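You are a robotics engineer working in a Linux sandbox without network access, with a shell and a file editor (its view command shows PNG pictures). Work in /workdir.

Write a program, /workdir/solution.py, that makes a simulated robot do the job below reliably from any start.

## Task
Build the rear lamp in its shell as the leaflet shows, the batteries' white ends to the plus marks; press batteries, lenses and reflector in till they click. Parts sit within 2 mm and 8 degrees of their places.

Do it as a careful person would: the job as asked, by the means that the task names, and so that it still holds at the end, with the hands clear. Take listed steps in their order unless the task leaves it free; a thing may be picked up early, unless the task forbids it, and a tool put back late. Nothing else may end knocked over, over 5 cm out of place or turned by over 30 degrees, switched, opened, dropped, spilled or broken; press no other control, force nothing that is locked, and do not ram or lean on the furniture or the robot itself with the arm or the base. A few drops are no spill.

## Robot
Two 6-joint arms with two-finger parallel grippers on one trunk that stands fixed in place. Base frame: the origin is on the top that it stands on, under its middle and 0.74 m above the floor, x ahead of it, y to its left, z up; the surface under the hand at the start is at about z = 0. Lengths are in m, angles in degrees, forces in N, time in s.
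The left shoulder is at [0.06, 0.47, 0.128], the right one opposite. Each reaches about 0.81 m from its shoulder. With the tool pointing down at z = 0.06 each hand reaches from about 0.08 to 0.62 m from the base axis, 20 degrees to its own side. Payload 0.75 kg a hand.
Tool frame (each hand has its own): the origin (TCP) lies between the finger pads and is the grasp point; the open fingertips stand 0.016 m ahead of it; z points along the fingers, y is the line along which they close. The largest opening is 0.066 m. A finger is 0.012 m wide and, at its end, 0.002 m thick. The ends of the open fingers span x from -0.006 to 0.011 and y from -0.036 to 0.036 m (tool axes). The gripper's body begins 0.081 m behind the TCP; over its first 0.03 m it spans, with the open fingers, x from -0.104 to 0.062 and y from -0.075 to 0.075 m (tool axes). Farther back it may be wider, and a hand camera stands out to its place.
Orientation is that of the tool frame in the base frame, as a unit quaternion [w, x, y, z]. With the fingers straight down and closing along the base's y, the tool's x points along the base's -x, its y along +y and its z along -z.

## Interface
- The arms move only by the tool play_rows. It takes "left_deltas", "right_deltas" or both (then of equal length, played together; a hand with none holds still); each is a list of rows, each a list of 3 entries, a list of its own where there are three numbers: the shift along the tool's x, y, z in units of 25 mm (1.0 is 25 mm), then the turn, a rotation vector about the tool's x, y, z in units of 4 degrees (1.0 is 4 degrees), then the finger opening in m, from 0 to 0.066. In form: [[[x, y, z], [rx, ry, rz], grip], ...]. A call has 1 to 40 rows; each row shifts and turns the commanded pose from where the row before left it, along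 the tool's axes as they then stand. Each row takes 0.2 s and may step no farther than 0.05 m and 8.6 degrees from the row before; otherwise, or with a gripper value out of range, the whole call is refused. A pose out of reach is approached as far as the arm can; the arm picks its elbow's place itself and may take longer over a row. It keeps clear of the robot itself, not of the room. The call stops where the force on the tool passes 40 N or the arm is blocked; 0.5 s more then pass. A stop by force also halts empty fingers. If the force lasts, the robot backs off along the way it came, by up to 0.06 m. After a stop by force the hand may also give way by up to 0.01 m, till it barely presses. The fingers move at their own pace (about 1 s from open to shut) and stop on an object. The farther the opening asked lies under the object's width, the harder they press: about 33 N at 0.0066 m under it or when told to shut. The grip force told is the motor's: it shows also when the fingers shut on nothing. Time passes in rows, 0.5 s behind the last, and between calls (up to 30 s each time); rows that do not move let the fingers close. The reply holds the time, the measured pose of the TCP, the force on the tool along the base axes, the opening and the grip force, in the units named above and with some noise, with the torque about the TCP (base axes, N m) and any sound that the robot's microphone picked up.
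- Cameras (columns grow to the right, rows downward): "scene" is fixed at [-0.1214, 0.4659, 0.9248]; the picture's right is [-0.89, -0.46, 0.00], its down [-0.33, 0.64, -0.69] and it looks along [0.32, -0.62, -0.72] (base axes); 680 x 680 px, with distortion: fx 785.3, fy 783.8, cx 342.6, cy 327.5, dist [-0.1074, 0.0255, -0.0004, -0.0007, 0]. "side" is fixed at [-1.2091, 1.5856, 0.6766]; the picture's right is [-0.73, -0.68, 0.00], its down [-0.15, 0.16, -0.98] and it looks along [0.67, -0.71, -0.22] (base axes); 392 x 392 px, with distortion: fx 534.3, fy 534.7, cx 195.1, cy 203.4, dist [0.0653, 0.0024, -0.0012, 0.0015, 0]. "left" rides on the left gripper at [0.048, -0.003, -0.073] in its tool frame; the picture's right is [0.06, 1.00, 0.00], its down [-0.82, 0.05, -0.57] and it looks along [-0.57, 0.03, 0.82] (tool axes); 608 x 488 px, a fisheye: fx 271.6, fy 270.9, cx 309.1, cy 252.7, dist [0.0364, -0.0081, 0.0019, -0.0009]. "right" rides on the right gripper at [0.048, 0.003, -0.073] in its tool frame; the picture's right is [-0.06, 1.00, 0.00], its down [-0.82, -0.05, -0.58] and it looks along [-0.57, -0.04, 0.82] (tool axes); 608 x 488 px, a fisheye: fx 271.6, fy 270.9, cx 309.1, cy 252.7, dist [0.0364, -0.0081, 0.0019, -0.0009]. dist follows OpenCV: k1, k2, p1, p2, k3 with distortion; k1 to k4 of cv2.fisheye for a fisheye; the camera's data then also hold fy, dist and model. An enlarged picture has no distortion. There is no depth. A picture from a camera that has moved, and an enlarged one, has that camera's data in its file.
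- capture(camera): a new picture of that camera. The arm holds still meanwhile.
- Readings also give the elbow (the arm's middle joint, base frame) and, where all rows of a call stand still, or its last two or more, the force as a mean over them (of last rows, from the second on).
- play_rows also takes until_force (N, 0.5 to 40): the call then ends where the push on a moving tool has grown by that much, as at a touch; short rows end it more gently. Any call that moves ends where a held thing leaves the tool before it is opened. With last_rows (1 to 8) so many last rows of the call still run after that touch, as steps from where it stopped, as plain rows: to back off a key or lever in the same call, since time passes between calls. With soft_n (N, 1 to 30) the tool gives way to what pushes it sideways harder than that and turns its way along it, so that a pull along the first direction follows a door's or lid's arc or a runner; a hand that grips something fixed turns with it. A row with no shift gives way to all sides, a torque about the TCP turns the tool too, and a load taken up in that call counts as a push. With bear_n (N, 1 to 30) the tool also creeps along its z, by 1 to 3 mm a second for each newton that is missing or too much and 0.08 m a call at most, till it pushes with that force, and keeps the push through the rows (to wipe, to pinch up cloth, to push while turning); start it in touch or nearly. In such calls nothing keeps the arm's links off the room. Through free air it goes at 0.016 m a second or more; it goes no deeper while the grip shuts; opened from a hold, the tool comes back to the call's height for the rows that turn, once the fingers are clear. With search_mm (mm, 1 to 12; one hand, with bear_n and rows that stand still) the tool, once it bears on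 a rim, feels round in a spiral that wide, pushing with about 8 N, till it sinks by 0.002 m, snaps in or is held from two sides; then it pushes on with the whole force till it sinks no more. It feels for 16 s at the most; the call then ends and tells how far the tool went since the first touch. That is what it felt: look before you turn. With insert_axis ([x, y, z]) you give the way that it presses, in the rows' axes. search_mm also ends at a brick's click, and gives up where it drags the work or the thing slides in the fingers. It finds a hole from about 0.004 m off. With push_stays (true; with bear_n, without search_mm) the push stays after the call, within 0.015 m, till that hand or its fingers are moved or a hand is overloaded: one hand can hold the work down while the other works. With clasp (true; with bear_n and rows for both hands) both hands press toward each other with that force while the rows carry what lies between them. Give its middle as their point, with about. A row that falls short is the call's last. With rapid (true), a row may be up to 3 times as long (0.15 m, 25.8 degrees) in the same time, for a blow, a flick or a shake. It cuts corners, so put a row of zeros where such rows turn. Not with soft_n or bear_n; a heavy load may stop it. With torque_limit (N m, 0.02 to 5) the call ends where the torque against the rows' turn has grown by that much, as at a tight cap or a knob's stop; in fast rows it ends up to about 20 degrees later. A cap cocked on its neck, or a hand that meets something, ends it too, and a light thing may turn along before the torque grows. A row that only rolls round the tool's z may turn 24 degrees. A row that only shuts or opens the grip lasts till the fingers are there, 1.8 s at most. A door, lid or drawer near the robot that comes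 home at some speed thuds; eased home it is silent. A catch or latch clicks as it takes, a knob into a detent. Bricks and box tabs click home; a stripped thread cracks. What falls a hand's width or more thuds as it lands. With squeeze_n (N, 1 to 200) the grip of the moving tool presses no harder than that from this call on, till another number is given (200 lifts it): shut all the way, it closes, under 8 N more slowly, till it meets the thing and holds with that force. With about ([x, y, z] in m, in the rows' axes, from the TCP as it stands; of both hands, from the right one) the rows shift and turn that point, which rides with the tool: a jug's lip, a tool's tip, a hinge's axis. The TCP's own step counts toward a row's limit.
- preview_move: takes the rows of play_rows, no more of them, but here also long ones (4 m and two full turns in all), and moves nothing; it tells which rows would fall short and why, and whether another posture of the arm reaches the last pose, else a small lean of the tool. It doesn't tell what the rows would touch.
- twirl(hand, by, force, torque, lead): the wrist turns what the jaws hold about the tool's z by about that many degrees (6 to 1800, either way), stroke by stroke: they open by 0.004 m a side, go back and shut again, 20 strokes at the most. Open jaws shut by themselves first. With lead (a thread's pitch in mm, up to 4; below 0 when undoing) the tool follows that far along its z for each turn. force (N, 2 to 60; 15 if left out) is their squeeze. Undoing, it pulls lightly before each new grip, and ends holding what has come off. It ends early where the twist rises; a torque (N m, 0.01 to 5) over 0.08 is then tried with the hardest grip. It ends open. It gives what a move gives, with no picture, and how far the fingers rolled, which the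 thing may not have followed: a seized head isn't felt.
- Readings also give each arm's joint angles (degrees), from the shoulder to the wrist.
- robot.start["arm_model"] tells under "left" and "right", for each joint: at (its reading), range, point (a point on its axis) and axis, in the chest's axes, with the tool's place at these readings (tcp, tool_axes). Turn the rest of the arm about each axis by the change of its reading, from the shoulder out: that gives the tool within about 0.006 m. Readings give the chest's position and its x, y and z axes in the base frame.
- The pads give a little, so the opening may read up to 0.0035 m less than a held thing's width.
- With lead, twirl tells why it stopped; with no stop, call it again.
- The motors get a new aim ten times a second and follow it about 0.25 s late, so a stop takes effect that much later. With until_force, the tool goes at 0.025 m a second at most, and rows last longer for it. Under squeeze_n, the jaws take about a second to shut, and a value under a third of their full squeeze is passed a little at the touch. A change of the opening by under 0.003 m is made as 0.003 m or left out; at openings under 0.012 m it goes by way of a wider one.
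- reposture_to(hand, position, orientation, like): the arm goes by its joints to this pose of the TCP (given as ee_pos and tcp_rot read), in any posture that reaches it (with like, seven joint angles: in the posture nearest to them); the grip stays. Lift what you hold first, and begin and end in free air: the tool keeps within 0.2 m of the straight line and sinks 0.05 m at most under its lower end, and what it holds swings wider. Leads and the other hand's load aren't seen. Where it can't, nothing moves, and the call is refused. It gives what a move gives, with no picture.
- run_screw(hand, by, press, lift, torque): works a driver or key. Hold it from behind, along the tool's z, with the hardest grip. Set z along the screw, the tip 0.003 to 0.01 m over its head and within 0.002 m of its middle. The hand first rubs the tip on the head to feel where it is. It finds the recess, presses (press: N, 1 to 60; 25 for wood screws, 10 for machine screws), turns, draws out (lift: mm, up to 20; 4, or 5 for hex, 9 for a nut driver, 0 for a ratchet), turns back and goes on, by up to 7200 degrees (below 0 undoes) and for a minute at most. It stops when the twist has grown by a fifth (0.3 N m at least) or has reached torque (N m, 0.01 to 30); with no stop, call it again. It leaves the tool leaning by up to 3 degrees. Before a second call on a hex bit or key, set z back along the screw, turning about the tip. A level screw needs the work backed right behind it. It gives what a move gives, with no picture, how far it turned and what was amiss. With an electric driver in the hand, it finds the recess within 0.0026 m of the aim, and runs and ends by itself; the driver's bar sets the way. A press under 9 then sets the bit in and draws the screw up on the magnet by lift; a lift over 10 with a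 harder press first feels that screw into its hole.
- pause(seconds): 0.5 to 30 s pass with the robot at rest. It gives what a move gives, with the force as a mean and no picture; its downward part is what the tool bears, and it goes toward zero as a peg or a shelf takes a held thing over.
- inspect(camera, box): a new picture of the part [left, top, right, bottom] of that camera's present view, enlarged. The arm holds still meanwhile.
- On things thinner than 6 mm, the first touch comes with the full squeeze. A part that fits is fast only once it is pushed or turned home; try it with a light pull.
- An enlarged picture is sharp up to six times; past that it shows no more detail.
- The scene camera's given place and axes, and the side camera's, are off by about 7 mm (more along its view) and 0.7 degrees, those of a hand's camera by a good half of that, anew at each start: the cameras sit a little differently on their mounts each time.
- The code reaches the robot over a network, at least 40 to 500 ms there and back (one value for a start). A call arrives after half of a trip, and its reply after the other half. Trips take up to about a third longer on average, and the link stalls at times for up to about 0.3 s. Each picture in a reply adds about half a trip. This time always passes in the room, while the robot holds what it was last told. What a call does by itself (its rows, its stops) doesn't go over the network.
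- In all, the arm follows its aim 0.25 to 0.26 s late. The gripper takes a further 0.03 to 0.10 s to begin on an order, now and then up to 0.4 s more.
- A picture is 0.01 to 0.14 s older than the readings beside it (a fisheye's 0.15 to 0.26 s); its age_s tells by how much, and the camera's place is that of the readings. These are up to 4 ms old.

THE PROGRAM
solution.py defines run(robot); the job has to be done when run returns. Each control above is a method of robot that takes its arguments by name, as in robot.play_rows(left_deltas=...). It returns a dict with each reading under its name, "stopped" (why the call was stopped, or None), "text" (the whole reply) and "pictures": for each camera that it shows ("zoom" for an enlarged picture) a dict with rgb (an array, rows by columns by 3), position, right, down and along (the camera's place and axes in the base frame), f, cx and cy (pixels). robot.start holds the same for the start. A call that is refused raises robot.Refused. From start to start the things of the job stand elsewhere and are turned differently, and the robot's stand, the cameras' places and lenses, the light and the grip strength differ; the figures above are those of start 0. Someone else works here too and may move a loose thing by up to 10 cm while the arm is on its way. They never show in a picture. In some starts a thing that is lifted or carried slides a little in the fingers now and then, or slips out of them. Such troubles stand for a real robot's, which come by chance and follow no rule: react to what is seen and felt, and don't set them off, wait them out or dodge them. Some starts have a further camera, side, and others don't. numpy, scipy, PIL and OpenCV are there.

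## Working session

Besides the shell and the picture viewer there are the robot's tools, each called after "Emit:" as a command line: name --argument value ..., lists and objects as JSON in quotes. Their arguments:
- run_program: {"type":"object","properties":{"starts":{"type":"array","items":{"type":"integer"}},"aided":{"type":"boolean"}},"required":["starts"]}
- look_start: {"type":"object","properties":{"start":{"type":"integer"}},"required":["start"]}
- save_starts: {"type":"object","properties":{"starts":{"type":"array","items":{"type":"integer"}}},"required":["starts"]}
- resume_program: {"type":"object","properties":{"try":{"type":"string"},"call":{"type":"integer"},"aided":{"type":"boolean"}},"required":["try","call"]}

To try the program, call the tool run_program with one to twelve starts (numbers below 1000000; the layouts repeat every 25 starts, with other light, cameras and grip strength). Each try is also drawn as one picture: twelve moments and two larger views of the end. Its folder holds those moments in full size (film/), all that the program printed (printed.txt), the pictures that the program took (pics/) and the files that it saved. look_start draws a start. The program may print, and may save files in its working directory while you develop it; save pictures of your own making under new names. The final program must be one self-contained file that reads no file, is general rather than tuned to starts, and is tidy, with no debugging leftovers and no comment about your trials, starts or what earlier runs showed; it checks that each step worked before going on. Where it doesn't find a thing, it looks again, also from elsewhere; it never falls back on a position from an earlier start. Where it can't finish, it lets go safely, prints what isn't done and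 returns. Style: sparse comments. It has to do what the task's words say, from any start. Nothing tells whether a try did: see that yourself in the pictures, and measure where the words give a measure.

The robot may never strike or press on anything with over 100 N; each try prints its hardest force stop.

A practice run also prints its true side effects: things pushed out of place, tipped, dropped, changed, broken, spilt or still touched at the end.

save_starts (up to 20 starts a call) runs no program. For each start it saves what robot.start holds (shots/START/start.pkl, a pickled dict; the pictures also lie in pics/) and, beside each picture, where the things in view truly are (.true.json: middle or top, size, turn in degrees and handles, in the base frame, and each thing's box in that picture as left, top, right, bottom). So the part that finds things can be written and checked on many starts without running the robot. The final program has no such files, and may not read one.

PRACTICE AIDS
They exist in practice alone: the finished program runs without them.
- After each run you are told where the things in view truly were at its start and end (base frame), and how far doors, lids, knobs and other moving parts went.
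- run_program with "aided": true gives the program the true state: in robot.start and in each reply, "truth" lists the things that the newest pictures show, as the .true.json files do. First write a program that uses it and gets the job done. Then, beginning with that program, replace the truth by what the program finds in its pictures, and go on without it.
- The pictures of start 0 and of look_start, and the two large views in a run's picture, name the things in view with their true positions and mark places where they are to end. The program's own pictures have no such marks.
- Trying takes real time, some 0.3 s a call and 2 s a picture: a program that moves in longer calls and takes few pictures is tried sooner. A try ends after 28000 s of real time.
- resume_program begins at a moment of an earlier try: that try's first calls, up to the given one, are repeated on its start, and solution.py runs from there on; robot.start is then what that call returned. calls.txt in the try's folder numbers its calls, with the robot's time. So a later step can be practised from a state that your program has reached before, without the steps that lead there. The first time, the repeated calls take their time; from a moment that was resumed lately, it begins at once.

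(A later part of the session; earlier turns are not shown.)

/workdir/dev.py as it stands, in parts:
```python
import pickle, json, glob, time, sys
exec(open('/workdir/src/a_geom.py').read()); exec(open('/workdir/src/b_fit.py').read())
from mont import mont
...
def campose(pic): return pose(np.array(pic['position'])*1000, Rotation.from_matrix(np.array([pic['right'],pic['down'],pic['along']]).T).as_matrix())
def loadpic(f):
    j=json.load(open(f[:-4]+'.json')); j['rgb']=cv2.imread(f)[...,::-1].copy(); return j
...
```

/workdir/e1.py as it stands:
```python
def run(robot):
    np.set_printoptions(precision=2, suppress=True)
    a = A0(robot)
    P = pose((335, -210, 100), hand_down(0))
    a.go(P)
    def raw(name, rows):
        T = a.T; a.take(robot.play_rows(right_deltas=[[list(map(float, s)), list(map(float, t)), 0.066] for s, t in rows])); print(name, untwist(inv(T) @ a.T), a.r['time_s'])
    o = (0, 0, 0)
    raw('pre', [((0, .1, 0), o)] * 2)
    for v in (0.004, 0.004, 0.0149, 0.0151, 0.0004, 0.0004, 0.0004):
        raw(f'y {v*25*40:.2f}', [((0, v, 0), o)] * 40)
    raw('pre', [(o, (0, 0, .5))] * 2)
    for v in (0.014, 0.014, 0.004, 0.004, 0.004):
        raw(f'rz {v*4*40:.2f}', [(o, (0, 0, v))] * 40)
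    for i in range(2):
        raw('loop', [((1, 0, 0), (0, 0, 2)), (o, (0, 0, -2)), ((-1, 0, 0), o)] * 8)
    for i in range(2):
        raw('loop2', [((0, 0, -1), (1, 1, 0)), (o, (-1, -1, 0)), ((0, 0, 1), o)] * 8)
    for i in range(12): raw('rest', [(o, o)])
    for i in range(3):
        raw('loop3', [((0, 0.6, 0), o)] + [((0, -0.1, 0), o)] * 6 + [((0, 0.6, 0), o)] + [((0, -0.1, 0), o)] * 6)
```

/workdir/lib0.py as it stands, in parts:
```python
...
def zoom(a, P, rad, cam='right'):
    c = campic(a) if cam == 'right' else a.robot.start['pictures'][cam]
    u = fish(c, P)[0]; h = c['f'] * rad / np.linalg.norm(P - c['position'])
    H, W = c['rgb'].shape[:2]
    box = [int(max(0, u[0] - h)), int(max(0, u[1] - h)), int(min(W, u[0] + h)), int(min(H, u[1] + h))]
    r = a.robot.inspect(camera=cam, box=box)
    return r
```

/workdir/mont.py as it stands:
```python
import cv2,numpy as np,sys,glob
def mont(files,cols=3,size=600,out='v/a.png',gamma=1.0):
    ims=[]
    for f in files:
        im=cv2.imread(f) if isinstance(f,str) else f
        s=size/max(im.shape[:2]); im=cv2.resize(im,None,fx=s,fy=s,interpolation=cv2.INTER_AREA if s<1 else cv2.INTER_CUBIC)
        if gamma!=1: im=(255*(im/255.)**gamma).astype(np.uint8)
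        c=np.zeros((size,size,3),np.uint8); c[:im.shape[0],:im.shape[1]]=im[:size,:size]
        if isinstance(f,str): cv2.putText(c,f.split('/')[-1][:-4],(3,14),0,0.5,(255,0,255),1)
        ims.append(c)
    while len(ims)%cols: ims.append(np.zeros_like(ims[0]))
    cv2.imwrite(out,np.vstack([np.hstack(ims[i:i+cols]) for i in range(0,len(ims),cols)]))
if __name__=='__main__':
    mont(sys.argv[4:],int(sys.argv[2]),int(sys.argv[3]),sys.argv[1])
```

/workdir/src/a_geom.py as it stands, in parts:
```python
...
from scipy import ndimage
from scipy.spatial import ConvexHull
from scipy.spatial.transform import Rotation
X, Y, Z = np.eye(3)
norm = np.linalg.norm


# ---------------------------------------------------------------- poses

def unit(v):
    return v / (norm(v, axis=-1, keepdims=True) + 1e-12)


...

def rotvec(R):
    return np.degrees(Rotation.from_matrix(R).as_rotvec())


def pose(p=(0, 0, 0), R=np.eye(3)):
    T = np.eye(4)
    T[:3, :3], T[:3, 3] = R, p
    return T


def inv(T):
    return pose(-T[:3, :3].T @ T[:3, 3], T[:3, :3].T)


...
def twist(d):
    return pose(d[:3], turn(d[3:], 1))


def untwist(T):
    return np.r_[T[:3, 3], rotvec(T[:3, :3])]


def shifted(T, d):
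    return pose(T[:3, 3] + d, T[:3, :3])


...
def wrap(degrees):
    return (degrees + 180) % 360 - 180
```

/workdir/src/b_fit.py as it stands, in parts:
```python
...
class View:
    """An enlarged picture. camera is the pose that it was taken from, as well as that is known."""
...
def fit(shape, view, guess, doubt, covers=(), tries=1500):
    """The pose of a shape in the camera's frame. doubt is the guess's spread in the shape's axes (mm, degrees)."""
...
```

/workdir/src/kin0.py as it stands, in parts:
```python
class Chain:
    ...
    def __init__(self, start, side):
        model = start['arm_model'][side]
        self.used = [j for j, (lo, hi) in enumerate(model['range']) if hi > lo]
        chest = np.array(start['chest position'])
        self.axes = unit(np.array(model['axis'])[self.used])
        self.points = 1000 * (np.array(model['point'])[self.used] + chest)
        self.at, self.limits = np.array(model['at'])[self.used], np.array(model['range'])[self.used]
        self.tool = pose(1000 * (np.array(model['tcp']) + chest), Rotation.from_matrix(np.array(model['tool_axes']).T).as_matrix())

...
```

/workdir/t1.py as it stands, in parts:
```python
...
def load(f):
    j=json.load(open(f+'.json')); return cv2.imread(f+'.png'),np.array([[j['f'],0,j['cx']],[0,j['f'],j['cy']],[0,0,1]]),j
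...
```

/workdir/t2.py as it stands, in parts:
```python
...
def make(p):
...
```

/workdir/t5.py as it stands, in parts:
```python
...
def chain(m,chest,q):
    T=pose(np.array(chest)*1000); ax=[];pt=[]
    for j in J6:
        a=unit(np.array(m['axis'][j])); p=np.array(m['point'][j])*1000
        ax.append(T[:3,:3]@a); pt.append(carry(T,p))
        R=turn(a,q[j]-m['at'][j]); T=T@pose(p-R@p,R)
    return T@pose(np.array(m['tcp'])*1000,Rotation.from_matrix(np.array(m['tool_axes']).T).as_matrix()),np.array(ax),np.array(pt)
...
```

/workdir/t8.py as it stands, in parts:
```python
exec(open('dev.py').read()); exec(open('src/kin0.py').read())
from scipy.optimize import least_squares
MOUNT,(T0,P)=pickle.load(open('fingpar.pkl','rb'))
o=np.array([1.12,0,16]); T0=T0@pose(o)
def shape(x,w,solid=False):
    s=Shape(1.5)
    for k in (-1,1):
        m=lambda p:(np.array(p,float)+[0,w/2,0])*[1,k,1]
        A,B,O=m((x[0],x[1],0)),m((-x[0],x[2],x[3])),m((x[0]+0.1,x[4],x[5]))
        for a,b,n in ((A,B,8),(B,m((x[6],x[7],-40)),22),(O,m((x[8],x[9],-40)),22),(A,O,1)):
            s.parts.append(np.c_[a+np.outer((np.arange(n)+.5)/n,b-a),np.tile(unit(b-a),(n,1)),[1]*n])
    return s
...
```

View /workdir/start0/pics/000_scene.png

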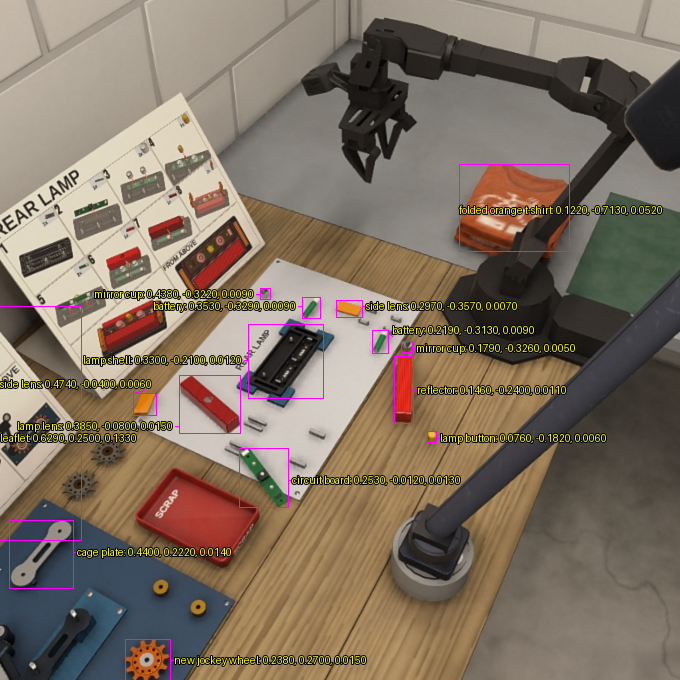

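```bash
cd /workdir; ls runs/003_start0/pics runs/002_start0/pics | tr '\n' ' '; ls runs/003_start0 runs/002_start0; python3 - <<'E'
import json
j=json.load(open('shots/0/pics/'+[f for f in __import__('os').listdir('shots/0/pics') if 'scene' in f and 'true' in f][0]))
print(json.dumps(j)[:6000])
E
```

```text
runs/002_start0/pics: 000_left.json 000_left.png 000_right.json 000_right.png 000_scene.json 000_scene.png 000_side.json 000_side.png 001_zoom.json 001_zoom.png 002_zoom.json 002_zoom.png 004_right.json 004_right.png 005_zoom.json 005_zoom.png 006_zoom.json 006_zoom.png 007_zoom.json 007_zoom.png 008_zoom.json 008_zoom.png 009_zoom.json 009_zoom.png 010_zoom.json 010_zoom.png 013_right.json 013_right.png 014_zoom.json 014_zoom.png 016_right.json 016_right.png 017_zoom.json 017_zoom.png 018_zoom.json 018_zoom.png 019_zoom.json 019_zoom.png  runs/003_start0/pics: 000_left.json 000_left.png 000_right.json 000_right.png 000_scene.json 000_scene.png 000_side.json 000_side.png 002_zoom.json 002_zoom.png 005_zoom.json 005_zoom.png 006_zoom.json 006_zoom.png 008_zoom.json 008_zoom.png 009_zoom.json 009_zoom.png 014_zoom.json 014_zoom.png 018_zoom.json 018_zoom.png 023_zoom.json 023_zoom.png 028_zoom.json 028_zoom.png 033_zoom.json 033_zoom.png 037_zoom.json 037_zoom.png 043_zoom.json 043_zoom.png 048_zoom.json 048_zoom.png 053_zoom.json 053_zoom.png 057_zoom.json 057_zoom.png 062_zoom.json 062_zoom.png 067_zoom.json 067_zoom.png 071_zoom.json 071_zoom.png 076_zoom.json 076_zoom.png 081_zoom.json 081_zoom.png 085_zoom.json 085_zoom.png 090_zoom.json 090_zoom.png 095_zoom.json 095_zoom.png runs/002_start0:
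calls.txt
film
film.png
pics
printed.txt
solution.py

runs/003_start0:
calls.txt
film
film.png
pics
printed.txt
solution.py
{"time_s": 0.0, "things": [{"name": "circuit board", "centre": [0.253, -0.012, 0.013], "size": [0.098, 0.017, 0.013], "yaw": -26.0, "tilt": 11, "foot_top_z": [0.0, 0.025], "box": [239, 448, 288, 507]}, {"name": "mirror cup", "centre": [0.438, -0.322, 0.009], "size": [0.014, 0.014, 0.01], "yaw": 26.0, "tilt": 0, "foot_top_z": [0.004, 0.014], "box": [260, 288, 270, 299]}, {"name": "mirror cup", "centre": [0.179, -0.326, 0.005], "size": [0.014, 0.014, 0.01], "yaw": 88.0, "tilt": 0, "foot_top_z": [0.0, 0.01], "box": [401, 341, 412, 352]}, {"name": "lamp button", "centre": [0.076, -0.182, 0.006], "size": [0.012, 0.012, 0.012], "yaw": -29.0, "tilt": 0, "foot_top_z": [0.0, 0.012], "box": [427, 431, 436, 442]}, {"name": "battery", "centre": [0.219, -0.313, 0.009], "size": [0.044, 0.01, 0.01], "yaw": -84.0, "tilt": 0, "foot_top_z": [0.004, 0.014], "box": [372, 330, 388, 353]}, {"name": "side lens", "centre": [0.474, -0.04, 0.006], "size": [0.006, 0.039, 0.022], "yaw": 0.0, "tilt": 79, "foot_top_z": [0.0, 0.013], "box": [133, 393, 156, 415]}, {"name": "battery", "centre": [0.353, -0.329, 0.009], "size": [0.044, 0.01, 0.01], "yaw": -89.0, "tilt": 0, "foot_top_z": [0.004, 0.014], "box": [302, 297, 320, 318]}, {"name": "side lens", "centre": [0.297, -0.357, 0.007], "size": [0.006, 0.039, 0.022], "yaw": -84.0, "tilt": 90, "foot_top_z": [0.004, 0.01], "box": [336, 300, 362, 317]}, {"name": "lamp lens", "centre": [0.385, -0.08, 0.015], "size": [0.109, 0.024, 0.022], "yaw": -17.0, "tilt": 0, "foot_top_z": [0.004, 0.026], "box": [179, 375, 240, 433]}, {"name": "reflector", "centre": [0.146, -0.24, 0.011], "size": [0.109, 0.024, 0.022], "yaw": -67.0, "tilt": 0, "foot_top_z":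 [0.0, 0.022], "box": [394, 356, 413, 423]}, {"name": "new jockey wheel", "centre": [0.238, 0.355, 0.015], "size": [0.048, 0.049, 0.006], "yaw": -90.0, "tilt": 0, "foot_top_z": [0.012, 0.018]}, {"name": "lamp shell", "centre": [0.33, -0.21, 0.012], "size": [0.136, 0.058, 0.015], "yaw": -90.0, "tilt": 0, "foot_top_z": [0.004, 0.019], "box": [248, 324, 323, 398]}, {"name": "cage plate", "centre": [0.44, 0.222, 0.014], "size": [0.1, 0.03, 0.003], "yaw": -90.0, "tilt": 0, "foot_top_z": [0.012, 0.015], "box": [9, 520, 73, 588]}, {"name": "new jockey wheel", "centre": [0.238, 0.27, 0.015], "size": [0.048, 0.049, 0.006], "yaw": -90.0, "tilt": 0, "foot_top_z": [0.012, 0.018], "box": [125, 639, 170, 683]}, {"name": "leaflet", "centre": [0.629, 0.25, 0.133], "size": [0.42, 0.193, 0.265], "yaw": -90.0, "tilt": 0, "foot_top_z": [0.0, 0.265], "box": [-22, 306, 81, 540]}, {"name": "folded orange t-shirt", "centre": [0.122, -0.713, 0.052], "size": [0.189, 0.229, 0.021], "yaw": -180.0, "tilt": 0, "foot_top_z": [0.039, 0.064], "box": [459, 164, 569, 251]}]}
```

```bash
cd /workdir; P=runs/003_start0/pics; python3 mont.py v/a.png 3 608 $P/014_zoom.png $P/018_zoom.png $P/023_zoom.png $P/028_zoom.png $P/033_zoom.png $P/053_zoom.png; python3 mont.py v/b.png 4 460 $P/037_zoom.png $P/043_zoom.png $P/048_zoom.png $P/057_zoom.png $P/062_zoom.png $P/067_zoom.png $P/071_zoom.png $P/076_zoom.png; cat runs/003_start0/solution.py | tail -40
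```

```text
def campic(a):
    s = a.robot.start['pictures']['right']; R0 = qmat(a.robot.start['right_tcp_rot']); p0 = np.array(a.robot.start['right_ee_pos'])
    M = a.R @ R0.T
    d = dict(s); d['position'] = a.p + M @ (s['position'] - p0)
    for k in ('right', 'down', 'along'): d[k] = M @ s[k]
    return d
def zoom(a, P, rad, cam='right'):
    c = campic(a) if cam == 'right' else a.robot.start['pictures'][cam]
    u = fish(c, P)[0]; h = c['f'] * rad / np.linalg.norm(P - c['position'])
    H, W = c['rgb'].shape[:2]
    box = [int(max(0, u[0] - h)), int(max(0, u[1] - h)), int(min(W, u[0] + h)), int(min(H, u[1] + h))]
    r = a.robot.inspect(camera=cam, box=box)
    return r
def run(robot):
    a = Arm(robot)
    T = robot.start['truth']
    print(T[:2])
    def get(n, i=0): return [t for t in T if t['name'] == n][i]
    a.go([0.30, -0.25, 0.2], down(90))
    zoom(a, a.p + [0, 0, 0.08], 0.14, 'scene')
    a.go([0.30, -0.25, 0.2], down(20))
    zoom(a, a.p + [0, 0, 0.08], 0.14, 'scene')
    zoom(a, a.p + [0, 0, 0.08], 0.14, 'side')
    a.go([0.30, -0.25, 0.2], down(-43))
    zoom(a, a.p + [0, 0, 0.08], 0.14, 'side')
    zoom(a, a.p + [0, 0, 0.08], 0.14, 'scene')
    def view(t, yaw, pitch, dist, rad):
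        c = np.array(t['centre']); R = down(yaw, pitch)
        p = c - R @ (CAMP + dist * np.array([-0.35, 0, 0.937]))
        a.go([a.cp[0], a.cp[1], 0.09]); a.go([p[0], p[1], 0.09], R); a.go(p, R)
        r = zoom(a, c, rad); print(t['name'], yaw, pitch, p, r['text'])
    t = get('circuit board'); view(t, 64, 0, 0.125, 0.065); view(t, 64, -20, 0.13, 0.065); view(t, 64, 25, 0.125, 0.065)
    t = get('lamp lens'); view(t, 73, 0, 0.135, 0.07)
    t = get('reflector'); view(t, 23, 0, 0.135, 0.07)
    t = get('side lens', 1); view(t, 96, 0, 0.12, 0.035); view(t, 6, 0, 0.12, 0.035); view(t, -84, 0, 0.12, 0.035)
    t = get('battery', 1); view(t, 0, 0, 0.12, 0.035)
    t = get('mirror cup', 0); view(t, 0, 0, 0.115, 0.022); view(t, 0, -20, 0.12, 0.022)
    t = get('mirror cup', 1); view(t, 30, 0, 0.115, 0.022)
    t = get('lamp button', 0); view(t, 80, 0, 0.115, 0.022); view(t, 80, 25, 0.115, 0.022)
    t = get('lamp shell'); view(t, 0, -20, 0.16, 0.085); view(t, 0, 25, 0.16, 0.085);  view(t, 90, 0, 0.16, 0.085); view(t, 160, 0, 0.16, 0.085)
```

View /workdir/v/a.png

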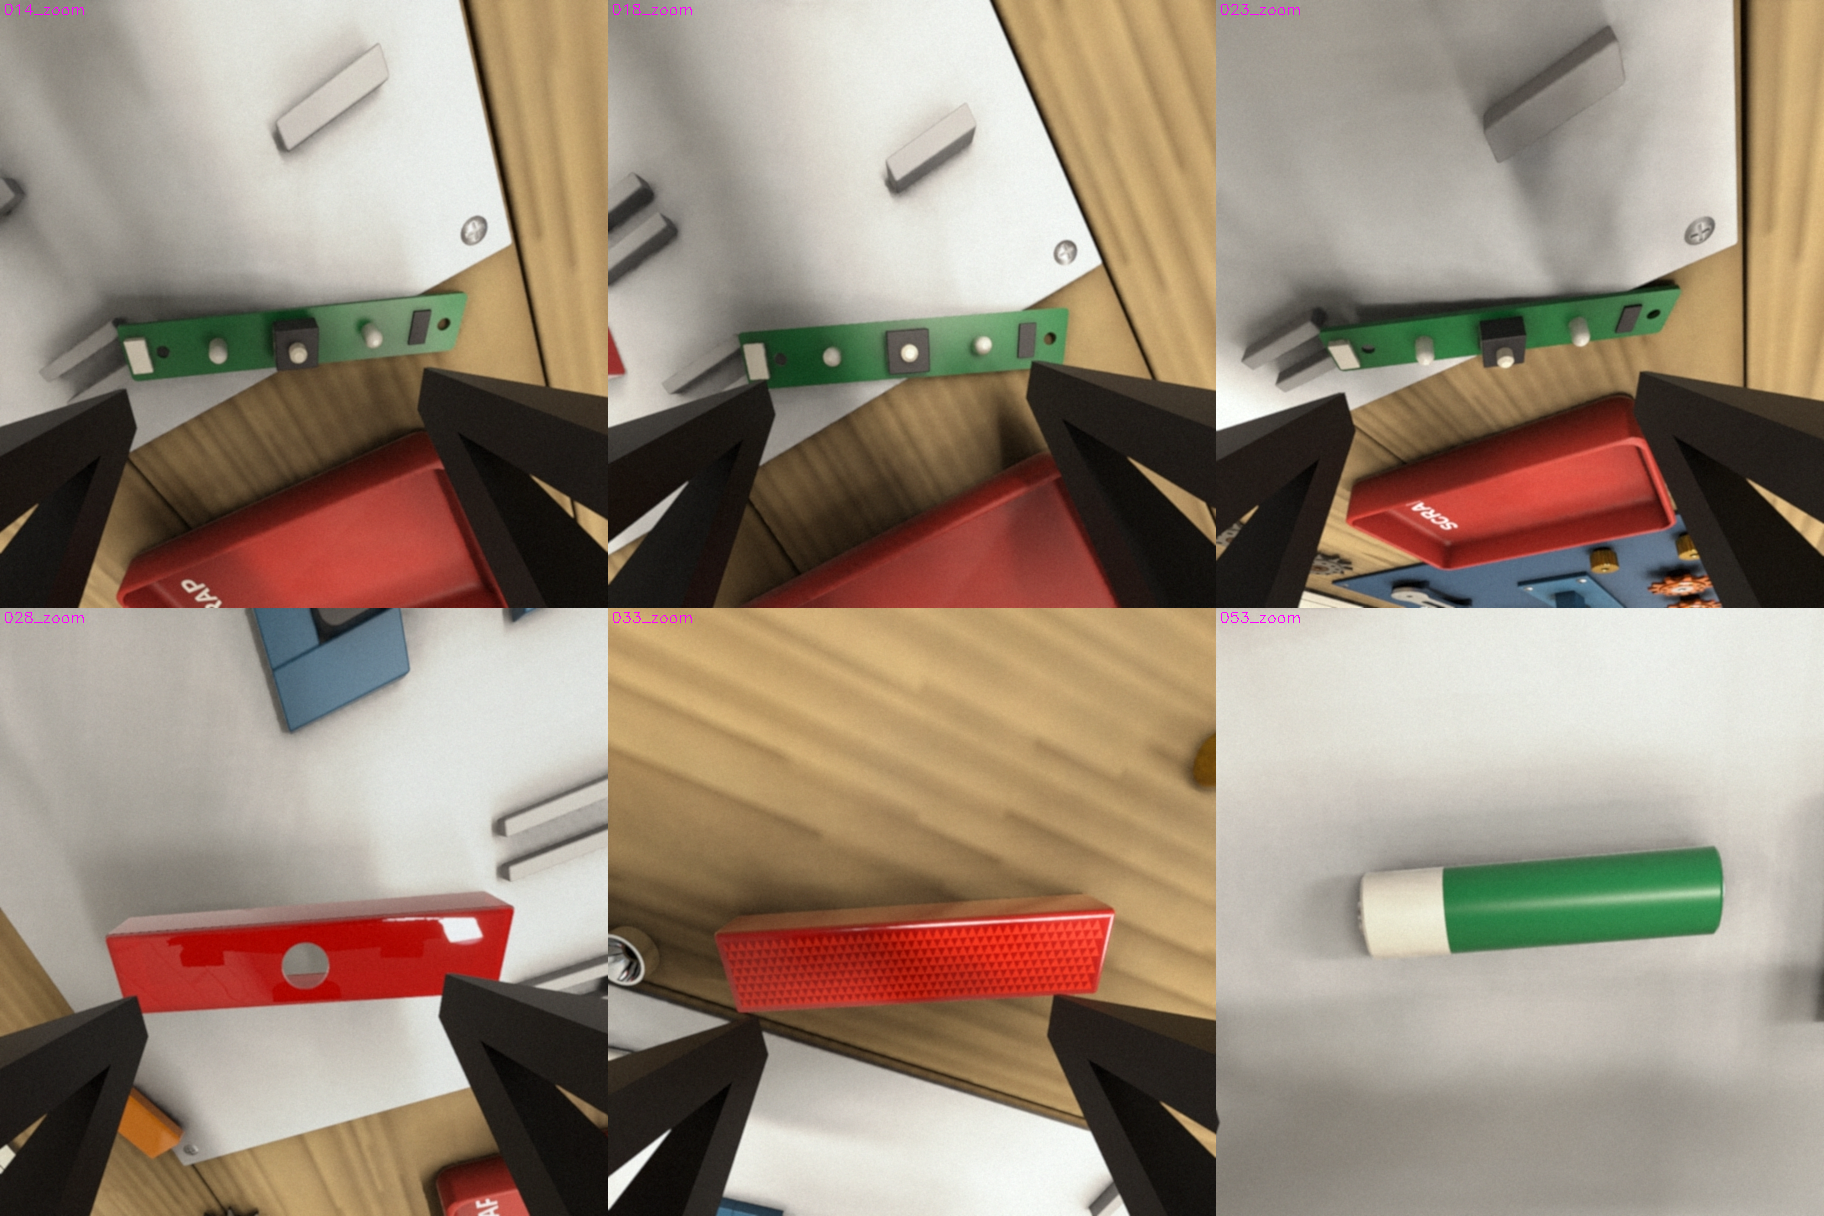

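View /workdir/v/b.png

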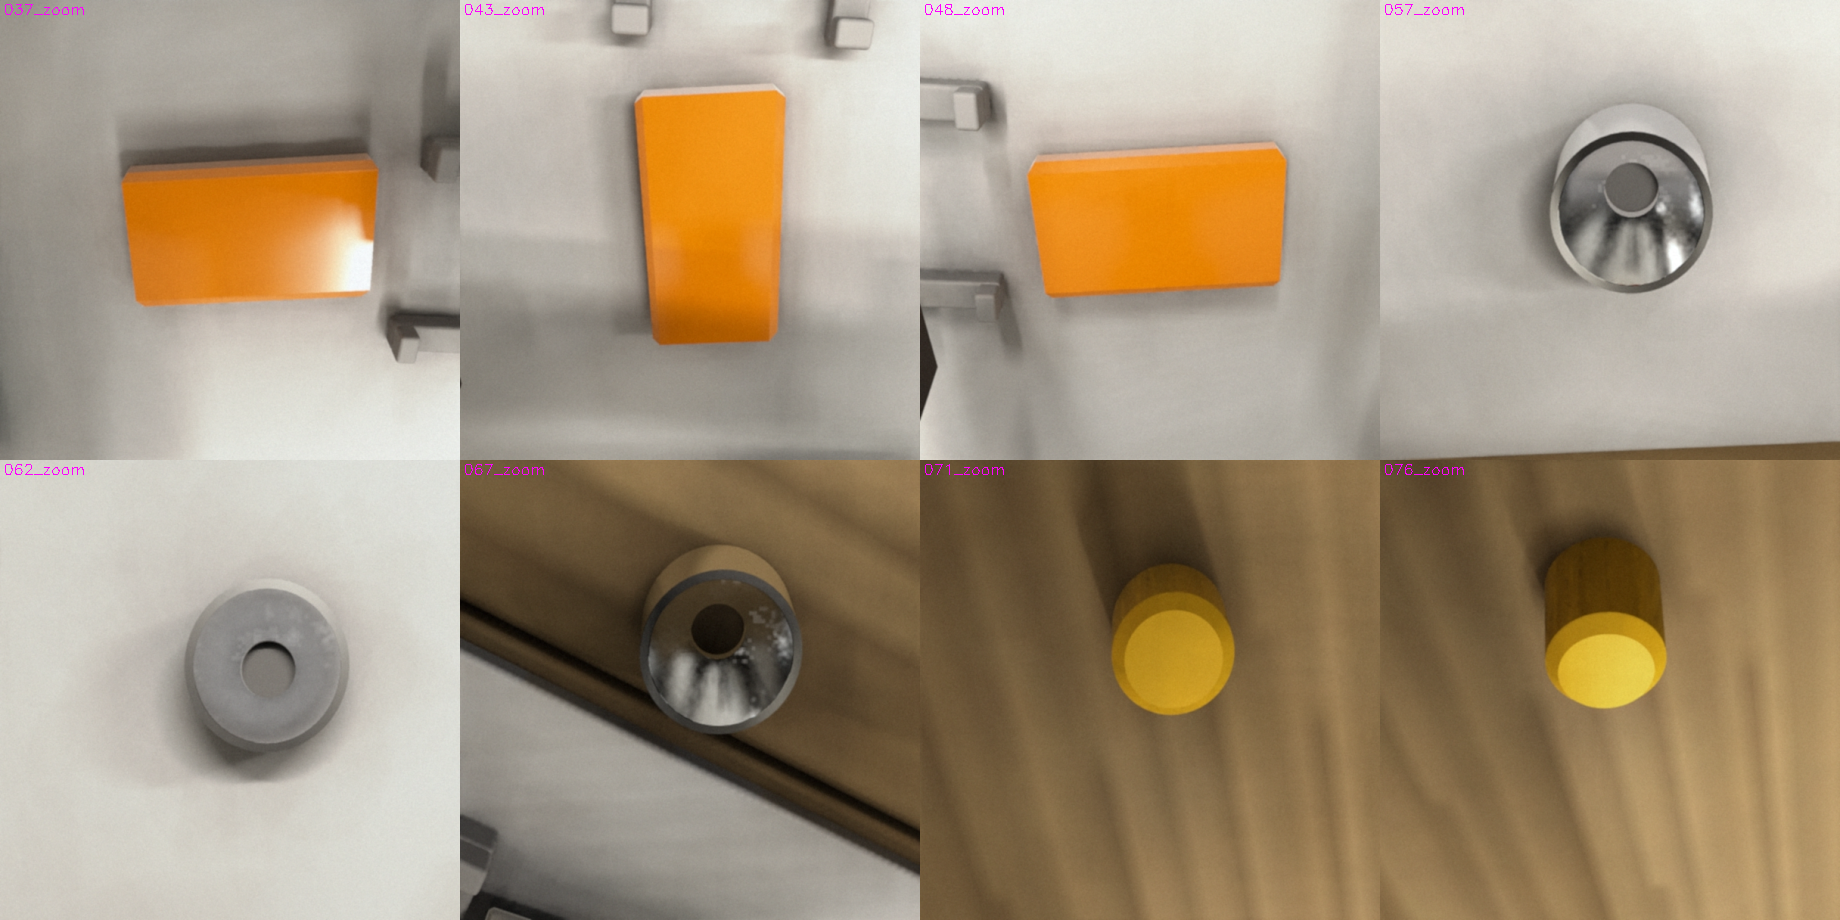

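```bash
cd /workdir; P=runs/002_start0/pics; python3 mont.py v/a.png 4 480 $P/00[125-9]_zoom.png $P/01[04789]_zoom.png
```

```text
(no output)
```

View /workdir/v/a.png

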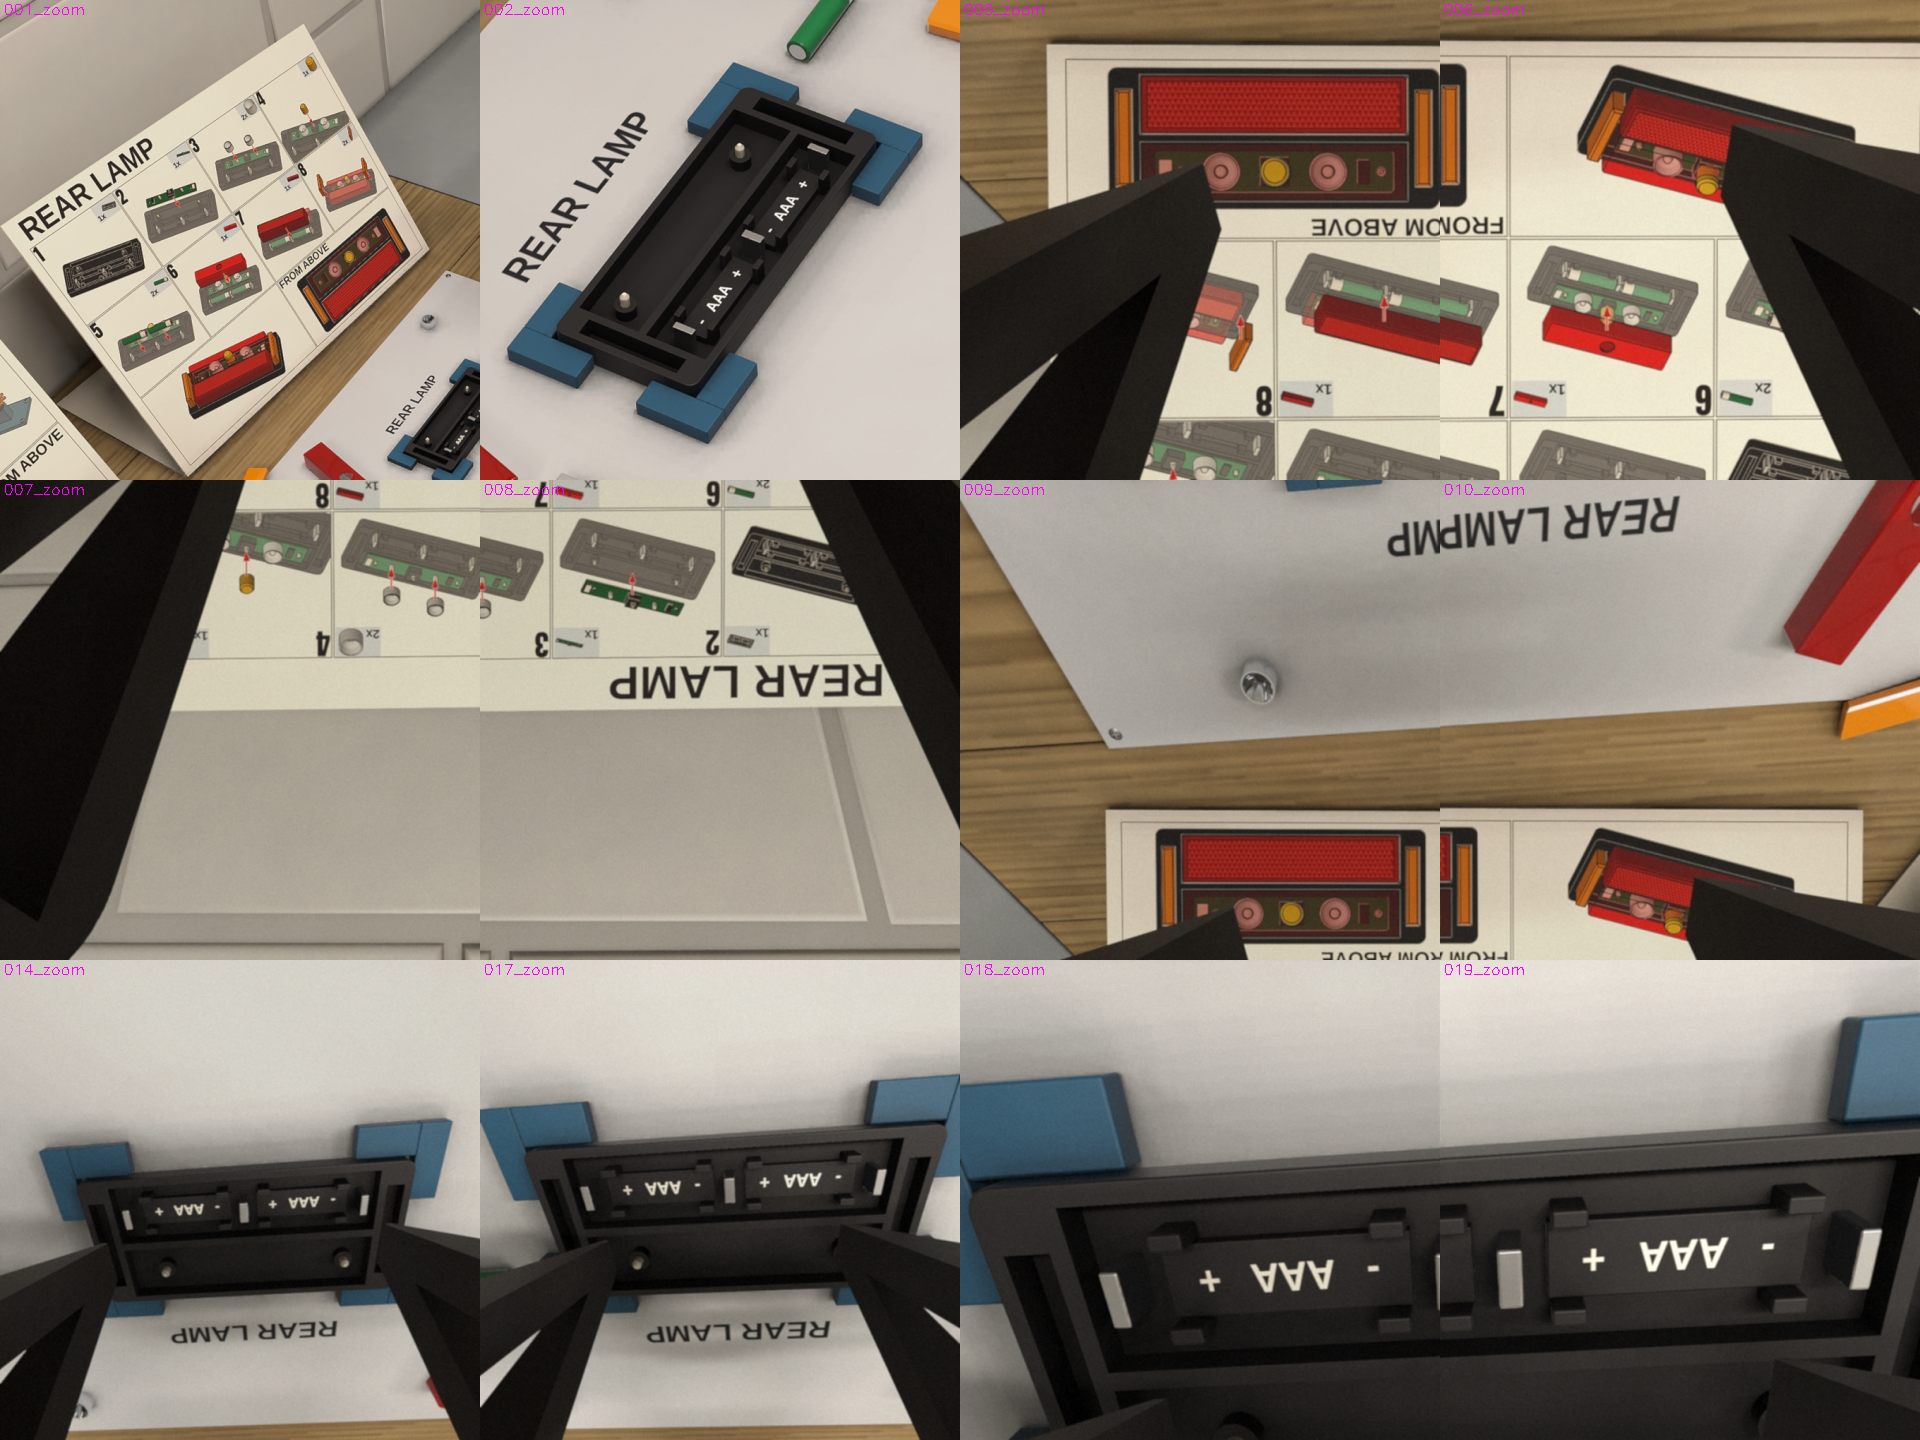

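```bash
cd /workdir; mkdir -p old; mv src/kin0.py t[1-8].py e1.py lib0.py old/; cat > src/d_kin.py <<'E'


# ---------------------------------------------------------------- kinematics

class Chain:
    """An arm's six joints as the robot's model gives them. Works on stacks of postures, too."""

    def __init__(self, start, side):
        model = start['arm_model'][side]
        self.used = [j for j, (low, high) in enumerate(model['range']) if high > low]
        chest = np.array(start['chest position'])
        self.axes = unit(np.array(model['axis'])[self.used])
        self.points = 1000 * (np.array(model['point'])[self.used] + chest)
        self.at, self.limits = np.array(model['at'])[self.used], np.array(model['range'])[self.used]
        self.tool = pose(1000 * (np.array(model['tcp']) + chest), rigid(np.array(model['tool_axes']).T))
        self.screws = np.zeros((6, 4, 4))
        self.screws[:, :3, :3] = np.cross(np.eye(3), self.axes[:, None])
        self.screws[:, :3, 3] = np.cross(self.points, self.axes)

    def links(self, q):
        t = np.radians(q - self.at)[..., None, None]
        links = np.eye(4) + np.sin(t) * self.screws + (1 - np.cos(t)) * (self.screws @ self.screws)
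        for j in range(1, 6):
            links[..., j, :, :] = links[..., j - 1, :, :] @ links[..., j, :, :]
        return links

    def forward(self, q):
        return self.links(q)[..., 5, :, :] @ self.tool

    def jacobian(self, q, point):
        links = self.links(q)
        axes = (links[..., :3, :3] @ self.axes[..., None])[..., 0]
        points = (links[..., :3, :3] @ self.points[..., None])[..., 0] + links[..., :3, 3]
        return np.concatenate([np.radians(np.cross(axes, point[..., None, :] - points)), axes], -1).swapaxes(-1, -2)

    def solve(self, T, q):
        """The postures near q that reach T, and whether they do."""
        for _ in range(30):
            now = self.forward(q)
            miss = apart(T, now)
            if abs(miss).max() < 0.005:
                break
            J = self.jacobian(q, now[..., :3, 3])
            Jt = J.swapaxes(-1, -2)
            step = np.linalg.solve(Jt @ J + 1e-3 * np.eye(6), Jt @ miss[..., None])[..., 0]
            q = q + step * 20 / np.maximum(abs(step).max(-1, keepdims=True), 20)
        return q, abs(miss).max(-1) < 0.05

    def reach(self, T):
        """The elbow-up postures that reach T, and how far they keep from the joints' limits and the straight wrist."""
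        q = np.tile(READY, T.shape[:-2] + (1,))
        out = T[..., :3, 3] - 200 * T[..., :3, 2] - self.points[0]
        q[..., 0] = np.degrees(np.arctan2(out[..., 1], out[..., 0]))
        q[..., 5] = rotvec(self.forward(q)[..., :3, :3].swapaxes(-1, -2) @ T[..., :3, :3])[..., 2]
        q, reached = self.solve(T, q)
        q = wrap(q)
        room = np.minimum(q - self.limits[:, 0], self.limits[:, 1] - q).min(-1)
        return q, np.where(reached, np.minimum(room, np.minimum(q[..., 4] - 15, q[..., 2] - 18)), -90)


class Body:
    """The arm as it truly is: joint offsets, camera mount and the shell's place, from views of the shell."""

    DOUBT = np.array([2.5] * 6 + [4, 4, 4, 0.8, 0.8, 0.8] + [40, 40, 2, 0.2, 0.2, 10])

    def __init__(self, chain, mount):
        self.chain, self.given_mount, self.mount = chain, mount, mount
        self.offset, self.views = np.zeros(6), []
        self.shell = self.first_shell = None
        self.fingers = inv(mount) @ pose(FINGERTIPS)

    def camera(self, q):
        return self.chain.forward(q + self.offset) @ self.mount

    def grip(self, q):
        return self.camera(q) @ self.fingers

    def reach(self, G):
        q, room = self.chain.reach(G @ inv(self.mount @ self.fingers))
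        return q - self.offset, room

    def solve(self, G, q):
        q, reached = self.chain.solve(G @ inv(self.mount @ self.fingers), q + self.offset)
        return q - self.offset, reached

    def learn(self, q, seen):
        """Takes in a view: the shell's pose in the camera's frame at the posture q."""
        self.views.append((q, seen))
        qs, seen = (np.array(column) for column in zip(*self.views))

        def misses(x):
            x = x * self.DOUBT
            found = self.chain.forward(qs + x[:6]) @ self.given_mount @ twist(x[6:12]) @ seen
            miss = apart(found, self.first_shell @ twist(x[12:])) / np.repeat([0.5, 0.25], 3)
            return np.r_[(miss / (1 + (miss ** 2).mean(1, keepdims=True) / 9) ** 0.25).ravel(), x / self.DOUBT]

        x = least_squares(misses, np.zeros(18), method='lm').x * self.DOUBT
        self.offset, self.mount = x[:6], self.given_mount @ twist(x[6:12])
        self.shell = self.first_shell @ twist(x[12:])
E
python3 - <<'E'
import re
s=open('/workdir/src/a_geom.py').read()
s=s.replace("from scipy.spatial import ConvexHull","from scipy.optimize import least_squares\nfrom scipy.spatial import ConvexHull")
s=s.replace('''def rotvec(R):
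    return np.degrees(Rotation.from_matrix(R).as_rotvec())
''','''def rotvec(R):
    return np.degrees(Rotation.from_matrix(R).as_rotvec())


def rigid(R):
    return Rotation.from_matrix(R).as_matrix()
''')
s=s.replace('''def shifted(T, d):''','''def apart(A, B):
    """The shift and the turn, in the outer frame's axes, that take B to A."""
    return np.concatenate([A[..., :3, 3] - B[..., :3, 3], rotvec(A[..., :3, :3] @ B[..., :3, :3].swapaxes(-1, -2))], -1)


def shifted(T, d):''')
s=s.replace("norm = np.linalg.norm\n","norm = np.linalg.norm\n\nREADY = np.array([0.0, -5, 95, 0, 90, 0])\nFINGERTIPS = (3.8, 0, 16)\n")
open('/workdir/src/a_geom.py','w').write(s)
s=open('/workdir/dev.py').read()
s=s.replace("exec(open('/workdir/src/a_geom.py').read()); exec(open('/workdir/src/b_fit.py').read())","for _f in sorted(glob.glob('/workdir/src/*.py')): exec(compile(open(_f).read(),_f,'exec'))")
open('/workdir/dev.py','w').write(s)
E
cat > u1.py <<'E'
exec(open('dev.py').read())
exec(open('old/t2.py').read().split("if __name__")[0].split("\n",1)[1])
sp=pickle.load(open('shellpar.pkl','rb')); sp=sp if isinstance(sp,dict) else sp[0]; sp['bx0']=29; print({k:round(v,2) for k,v in sp.items()})
sh=make(sp)
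def tcp_of(r):
    w,x,y,z=r['right_tcp_rot']; return pose(1000*np.array(r['right_ee_pos']),Rotation.from_quat([x,y,z,w]).as_matrix())
st,log=pickle.load(open('runs/004_start0/shellviews.pkl','rb'))
st0=pickle.load(open('shots/0/start.pkl','rb'))
ch=Chain(st0,'right'); print(ch.points,ch.axes,ch.tool)
M=inv(tcp_of(st0))@campose(st0['pictures']['right'])
B=Body(ch,M); B.first_shell=B.shell=pose((330,-210,4))
for i,l in enumerate(log):
    r,pic=l[0],l[1]; q=np.array(r['right_joint angles'])[ch.used]; q,_=ch.solve(tcp_of(r),q)
    g=inv(B.camera(q))@B.shell; f=fit(sh,View(pic),g,(7,7,5,3,3,3) if i<4 else (2,2,2,1,1,1),tries=2000)
    print(i,round(f.score,2),untwist(inv(g)@f.T))
    t=time.time()
    if f.score>0.58: B.learn(q,f.T)
print(B.offset,untwist(inv(M)@B.mount),untwist(B.shell),time.time()-t)
cams={}
for f in sorted(glob.glob('runs/003_start0/pics/*zoom.png'))[5:]:
    pic=loadpic(f); q,room=ch.reach(campose(pic)@inv(M)); cams[int(f.split('/')[-1][:3])]=B.camera(q)
pickle.dump(cams,open('cams003.pkl','wb'))
E
python3 u1.py
```

```text
{'H': np.float64(10.04), 'W': np.float64(28.96), 'L': 68, 'r': np.float64(4.04), 'px0': np.float64(1.59), 'px1': np.float64(25.9), 'py': np.float64(54.98), 'sy0': np.float64(58.21), 'sy1': np.float64(64.96), 'sx': np.float64(19.82), 'fl': np.float64(2.33), 'bh': np.float64(5.92), 'bx': np.float64(40.91), 'by': np.float64(79.98), 'bx0': 29, 'by0': np.float64(68.58), 'bi': np.float64(45.1), 'bj': np.float64(12.04), 'cx': np.float64(-13.74), 'cw': np.float64(4.1), 'cy': np.float64(48.71), 'ct': np.float64(2.99), 'ch': np.float64(14.05), 'cm': np.float64(1.82), 'pa': np.float64(-37.06), 'pb': np.float64(42.74), 'pr': np.float64(3.33), 'ph': np.float64(7.97), 'pX': np.float64(13.66)}
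[[  60.1 -470.1   80.1]
 [  60.1 -470.1  128.1]
 [   3.4 -476.1  428.6]
 [ 202.1 -455.   436.5]
 [ 301.5 -444.4  440.5]
 [ 300.3 -444.4  335.8]] [[ 0.    0.    1.  ]
 [-0.11  0.99  0.  ]
 [-0.11  0.99  0.  ]
 [ 0.99  0.11  0.04]
 [-0.11  0.99  0.  ]
 [-0.01 -0.   -1.  ]] [[  -1.     -0.     -0.01  299.4 ]
 [  -0.      1.     -0.   -444.5 ]
 [   0.01   -0.     -1.    240.8 ]
 [   0.      0.      0.      1.  ]]
0 0.63 [1.64 2.5  1.21 1.28 1.39 0.03]
1 0.77 [-1.17 -0.7   1.33 -0.54 -0.3  -0.13]
2 0.61 [ 0.07 -0.04 -0.29  0.11 -0.37  0.17]
3 0.81 [ 0.18 -0.84  0.88 -0.29  0.36  0.02]
4 0.66 [-0.35  0.16 -0.38  0.09  0.43  0.06]
5 0.66 [-0.01 -0.02  0.14 -0.13 -0.35 -0.02]
6 0.69 [ 0.26  0.18  0.27  0.05  0.37 -0.12]
7 0.76 [ 0.83 -0.46  0.35 -0.11 -0.39 -0.02]
8 0.63 [ 0.15 -0.24 -0.11  0.07  0.37  0.04]
9 0.69 [ 0.07  0.12  0.01 -0.01 -0.6   0.07]
10 0.66 [ 0.27  0.03 -0.05 -0.24  0.35  0.07]
11 0.78 [ 0.36  0.24  0.34 -0.16 -0.4  -0.12]
12 0.62 [-0.26 -0.1  -0.27 -0.16  0.4  -0.02]
13 0.63 [ 0.26  0.09 -0.05 -0.17 -0.53  0.31]
14 0.66 [ 0.03 -0.2  -0.19 -0.17  0.04 -0.13]
15 0.68 [ 0.13  0.11  0.51 -0.23  0.22 -0.01]
16 0.66 [ 0.12  0.03 -0.44 -0.17 -0.16  0.07]
17 0.77 [ 0.4   0.19  0.41  0.41 -0.07  0.07]
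18 0.75 [-0.22  0.04  0.17  0.02  0.    0.02]
19 0.66 [ 0.02  0.22 -0.09  0.17  0.    0.05]
20 0.6 [ 0.45 -0.16  0.01  0.04 -0.3  -0.1 ]
21 0.77 [-0.02  0.15  0.17  0.12  0.06  0.08]
22 0.65 [ 0.19 -0.04 -0.07  0.18 -0.02  0.02]
23 0.68 [-0.36  0.2  -0.06 -0.04 -0.32  0.01]
24 0.54 [ 0.46 -0.05  0.06  0.15 -0.4  -0.07]
25 0.74 [ 0.02 -0.15  0.13 -0.09  0.23 -0.07]
26 0.64 [-0.18  0.02  0.    0.08 -0.21  0.08]
27 0.7 [-0.37 -0.16 -0.02 -0.15  0.18  0.06]
[ 0.14  0.29 -0.37 -1.51 -0.06  1.2 ] [-2.86  2.66  2.56 -0.14  0.19  0.4 ] [ 333.61 -212.69    4.95   -0.01    0.07   -0.44] 0.02820110321044922
```

```bash
cd /workdir; python3 - <<'E'
import cv2,numpy as np
P='runs/003_start0/pics/'
ims=[cv2.resize(cv2.imread(P+f'{n}_zoom.png')[275:395,95:485],None,fx=4.5,fy=4.5,interpolation=cv2.INTER_CUBIC) for n in ('014','018','023')]
cv2.imwrite('v/a.png',(255*(np.vstack(ims)/255.)**0.7).astype(np.uint8))
E
```

```text
(no output)
```

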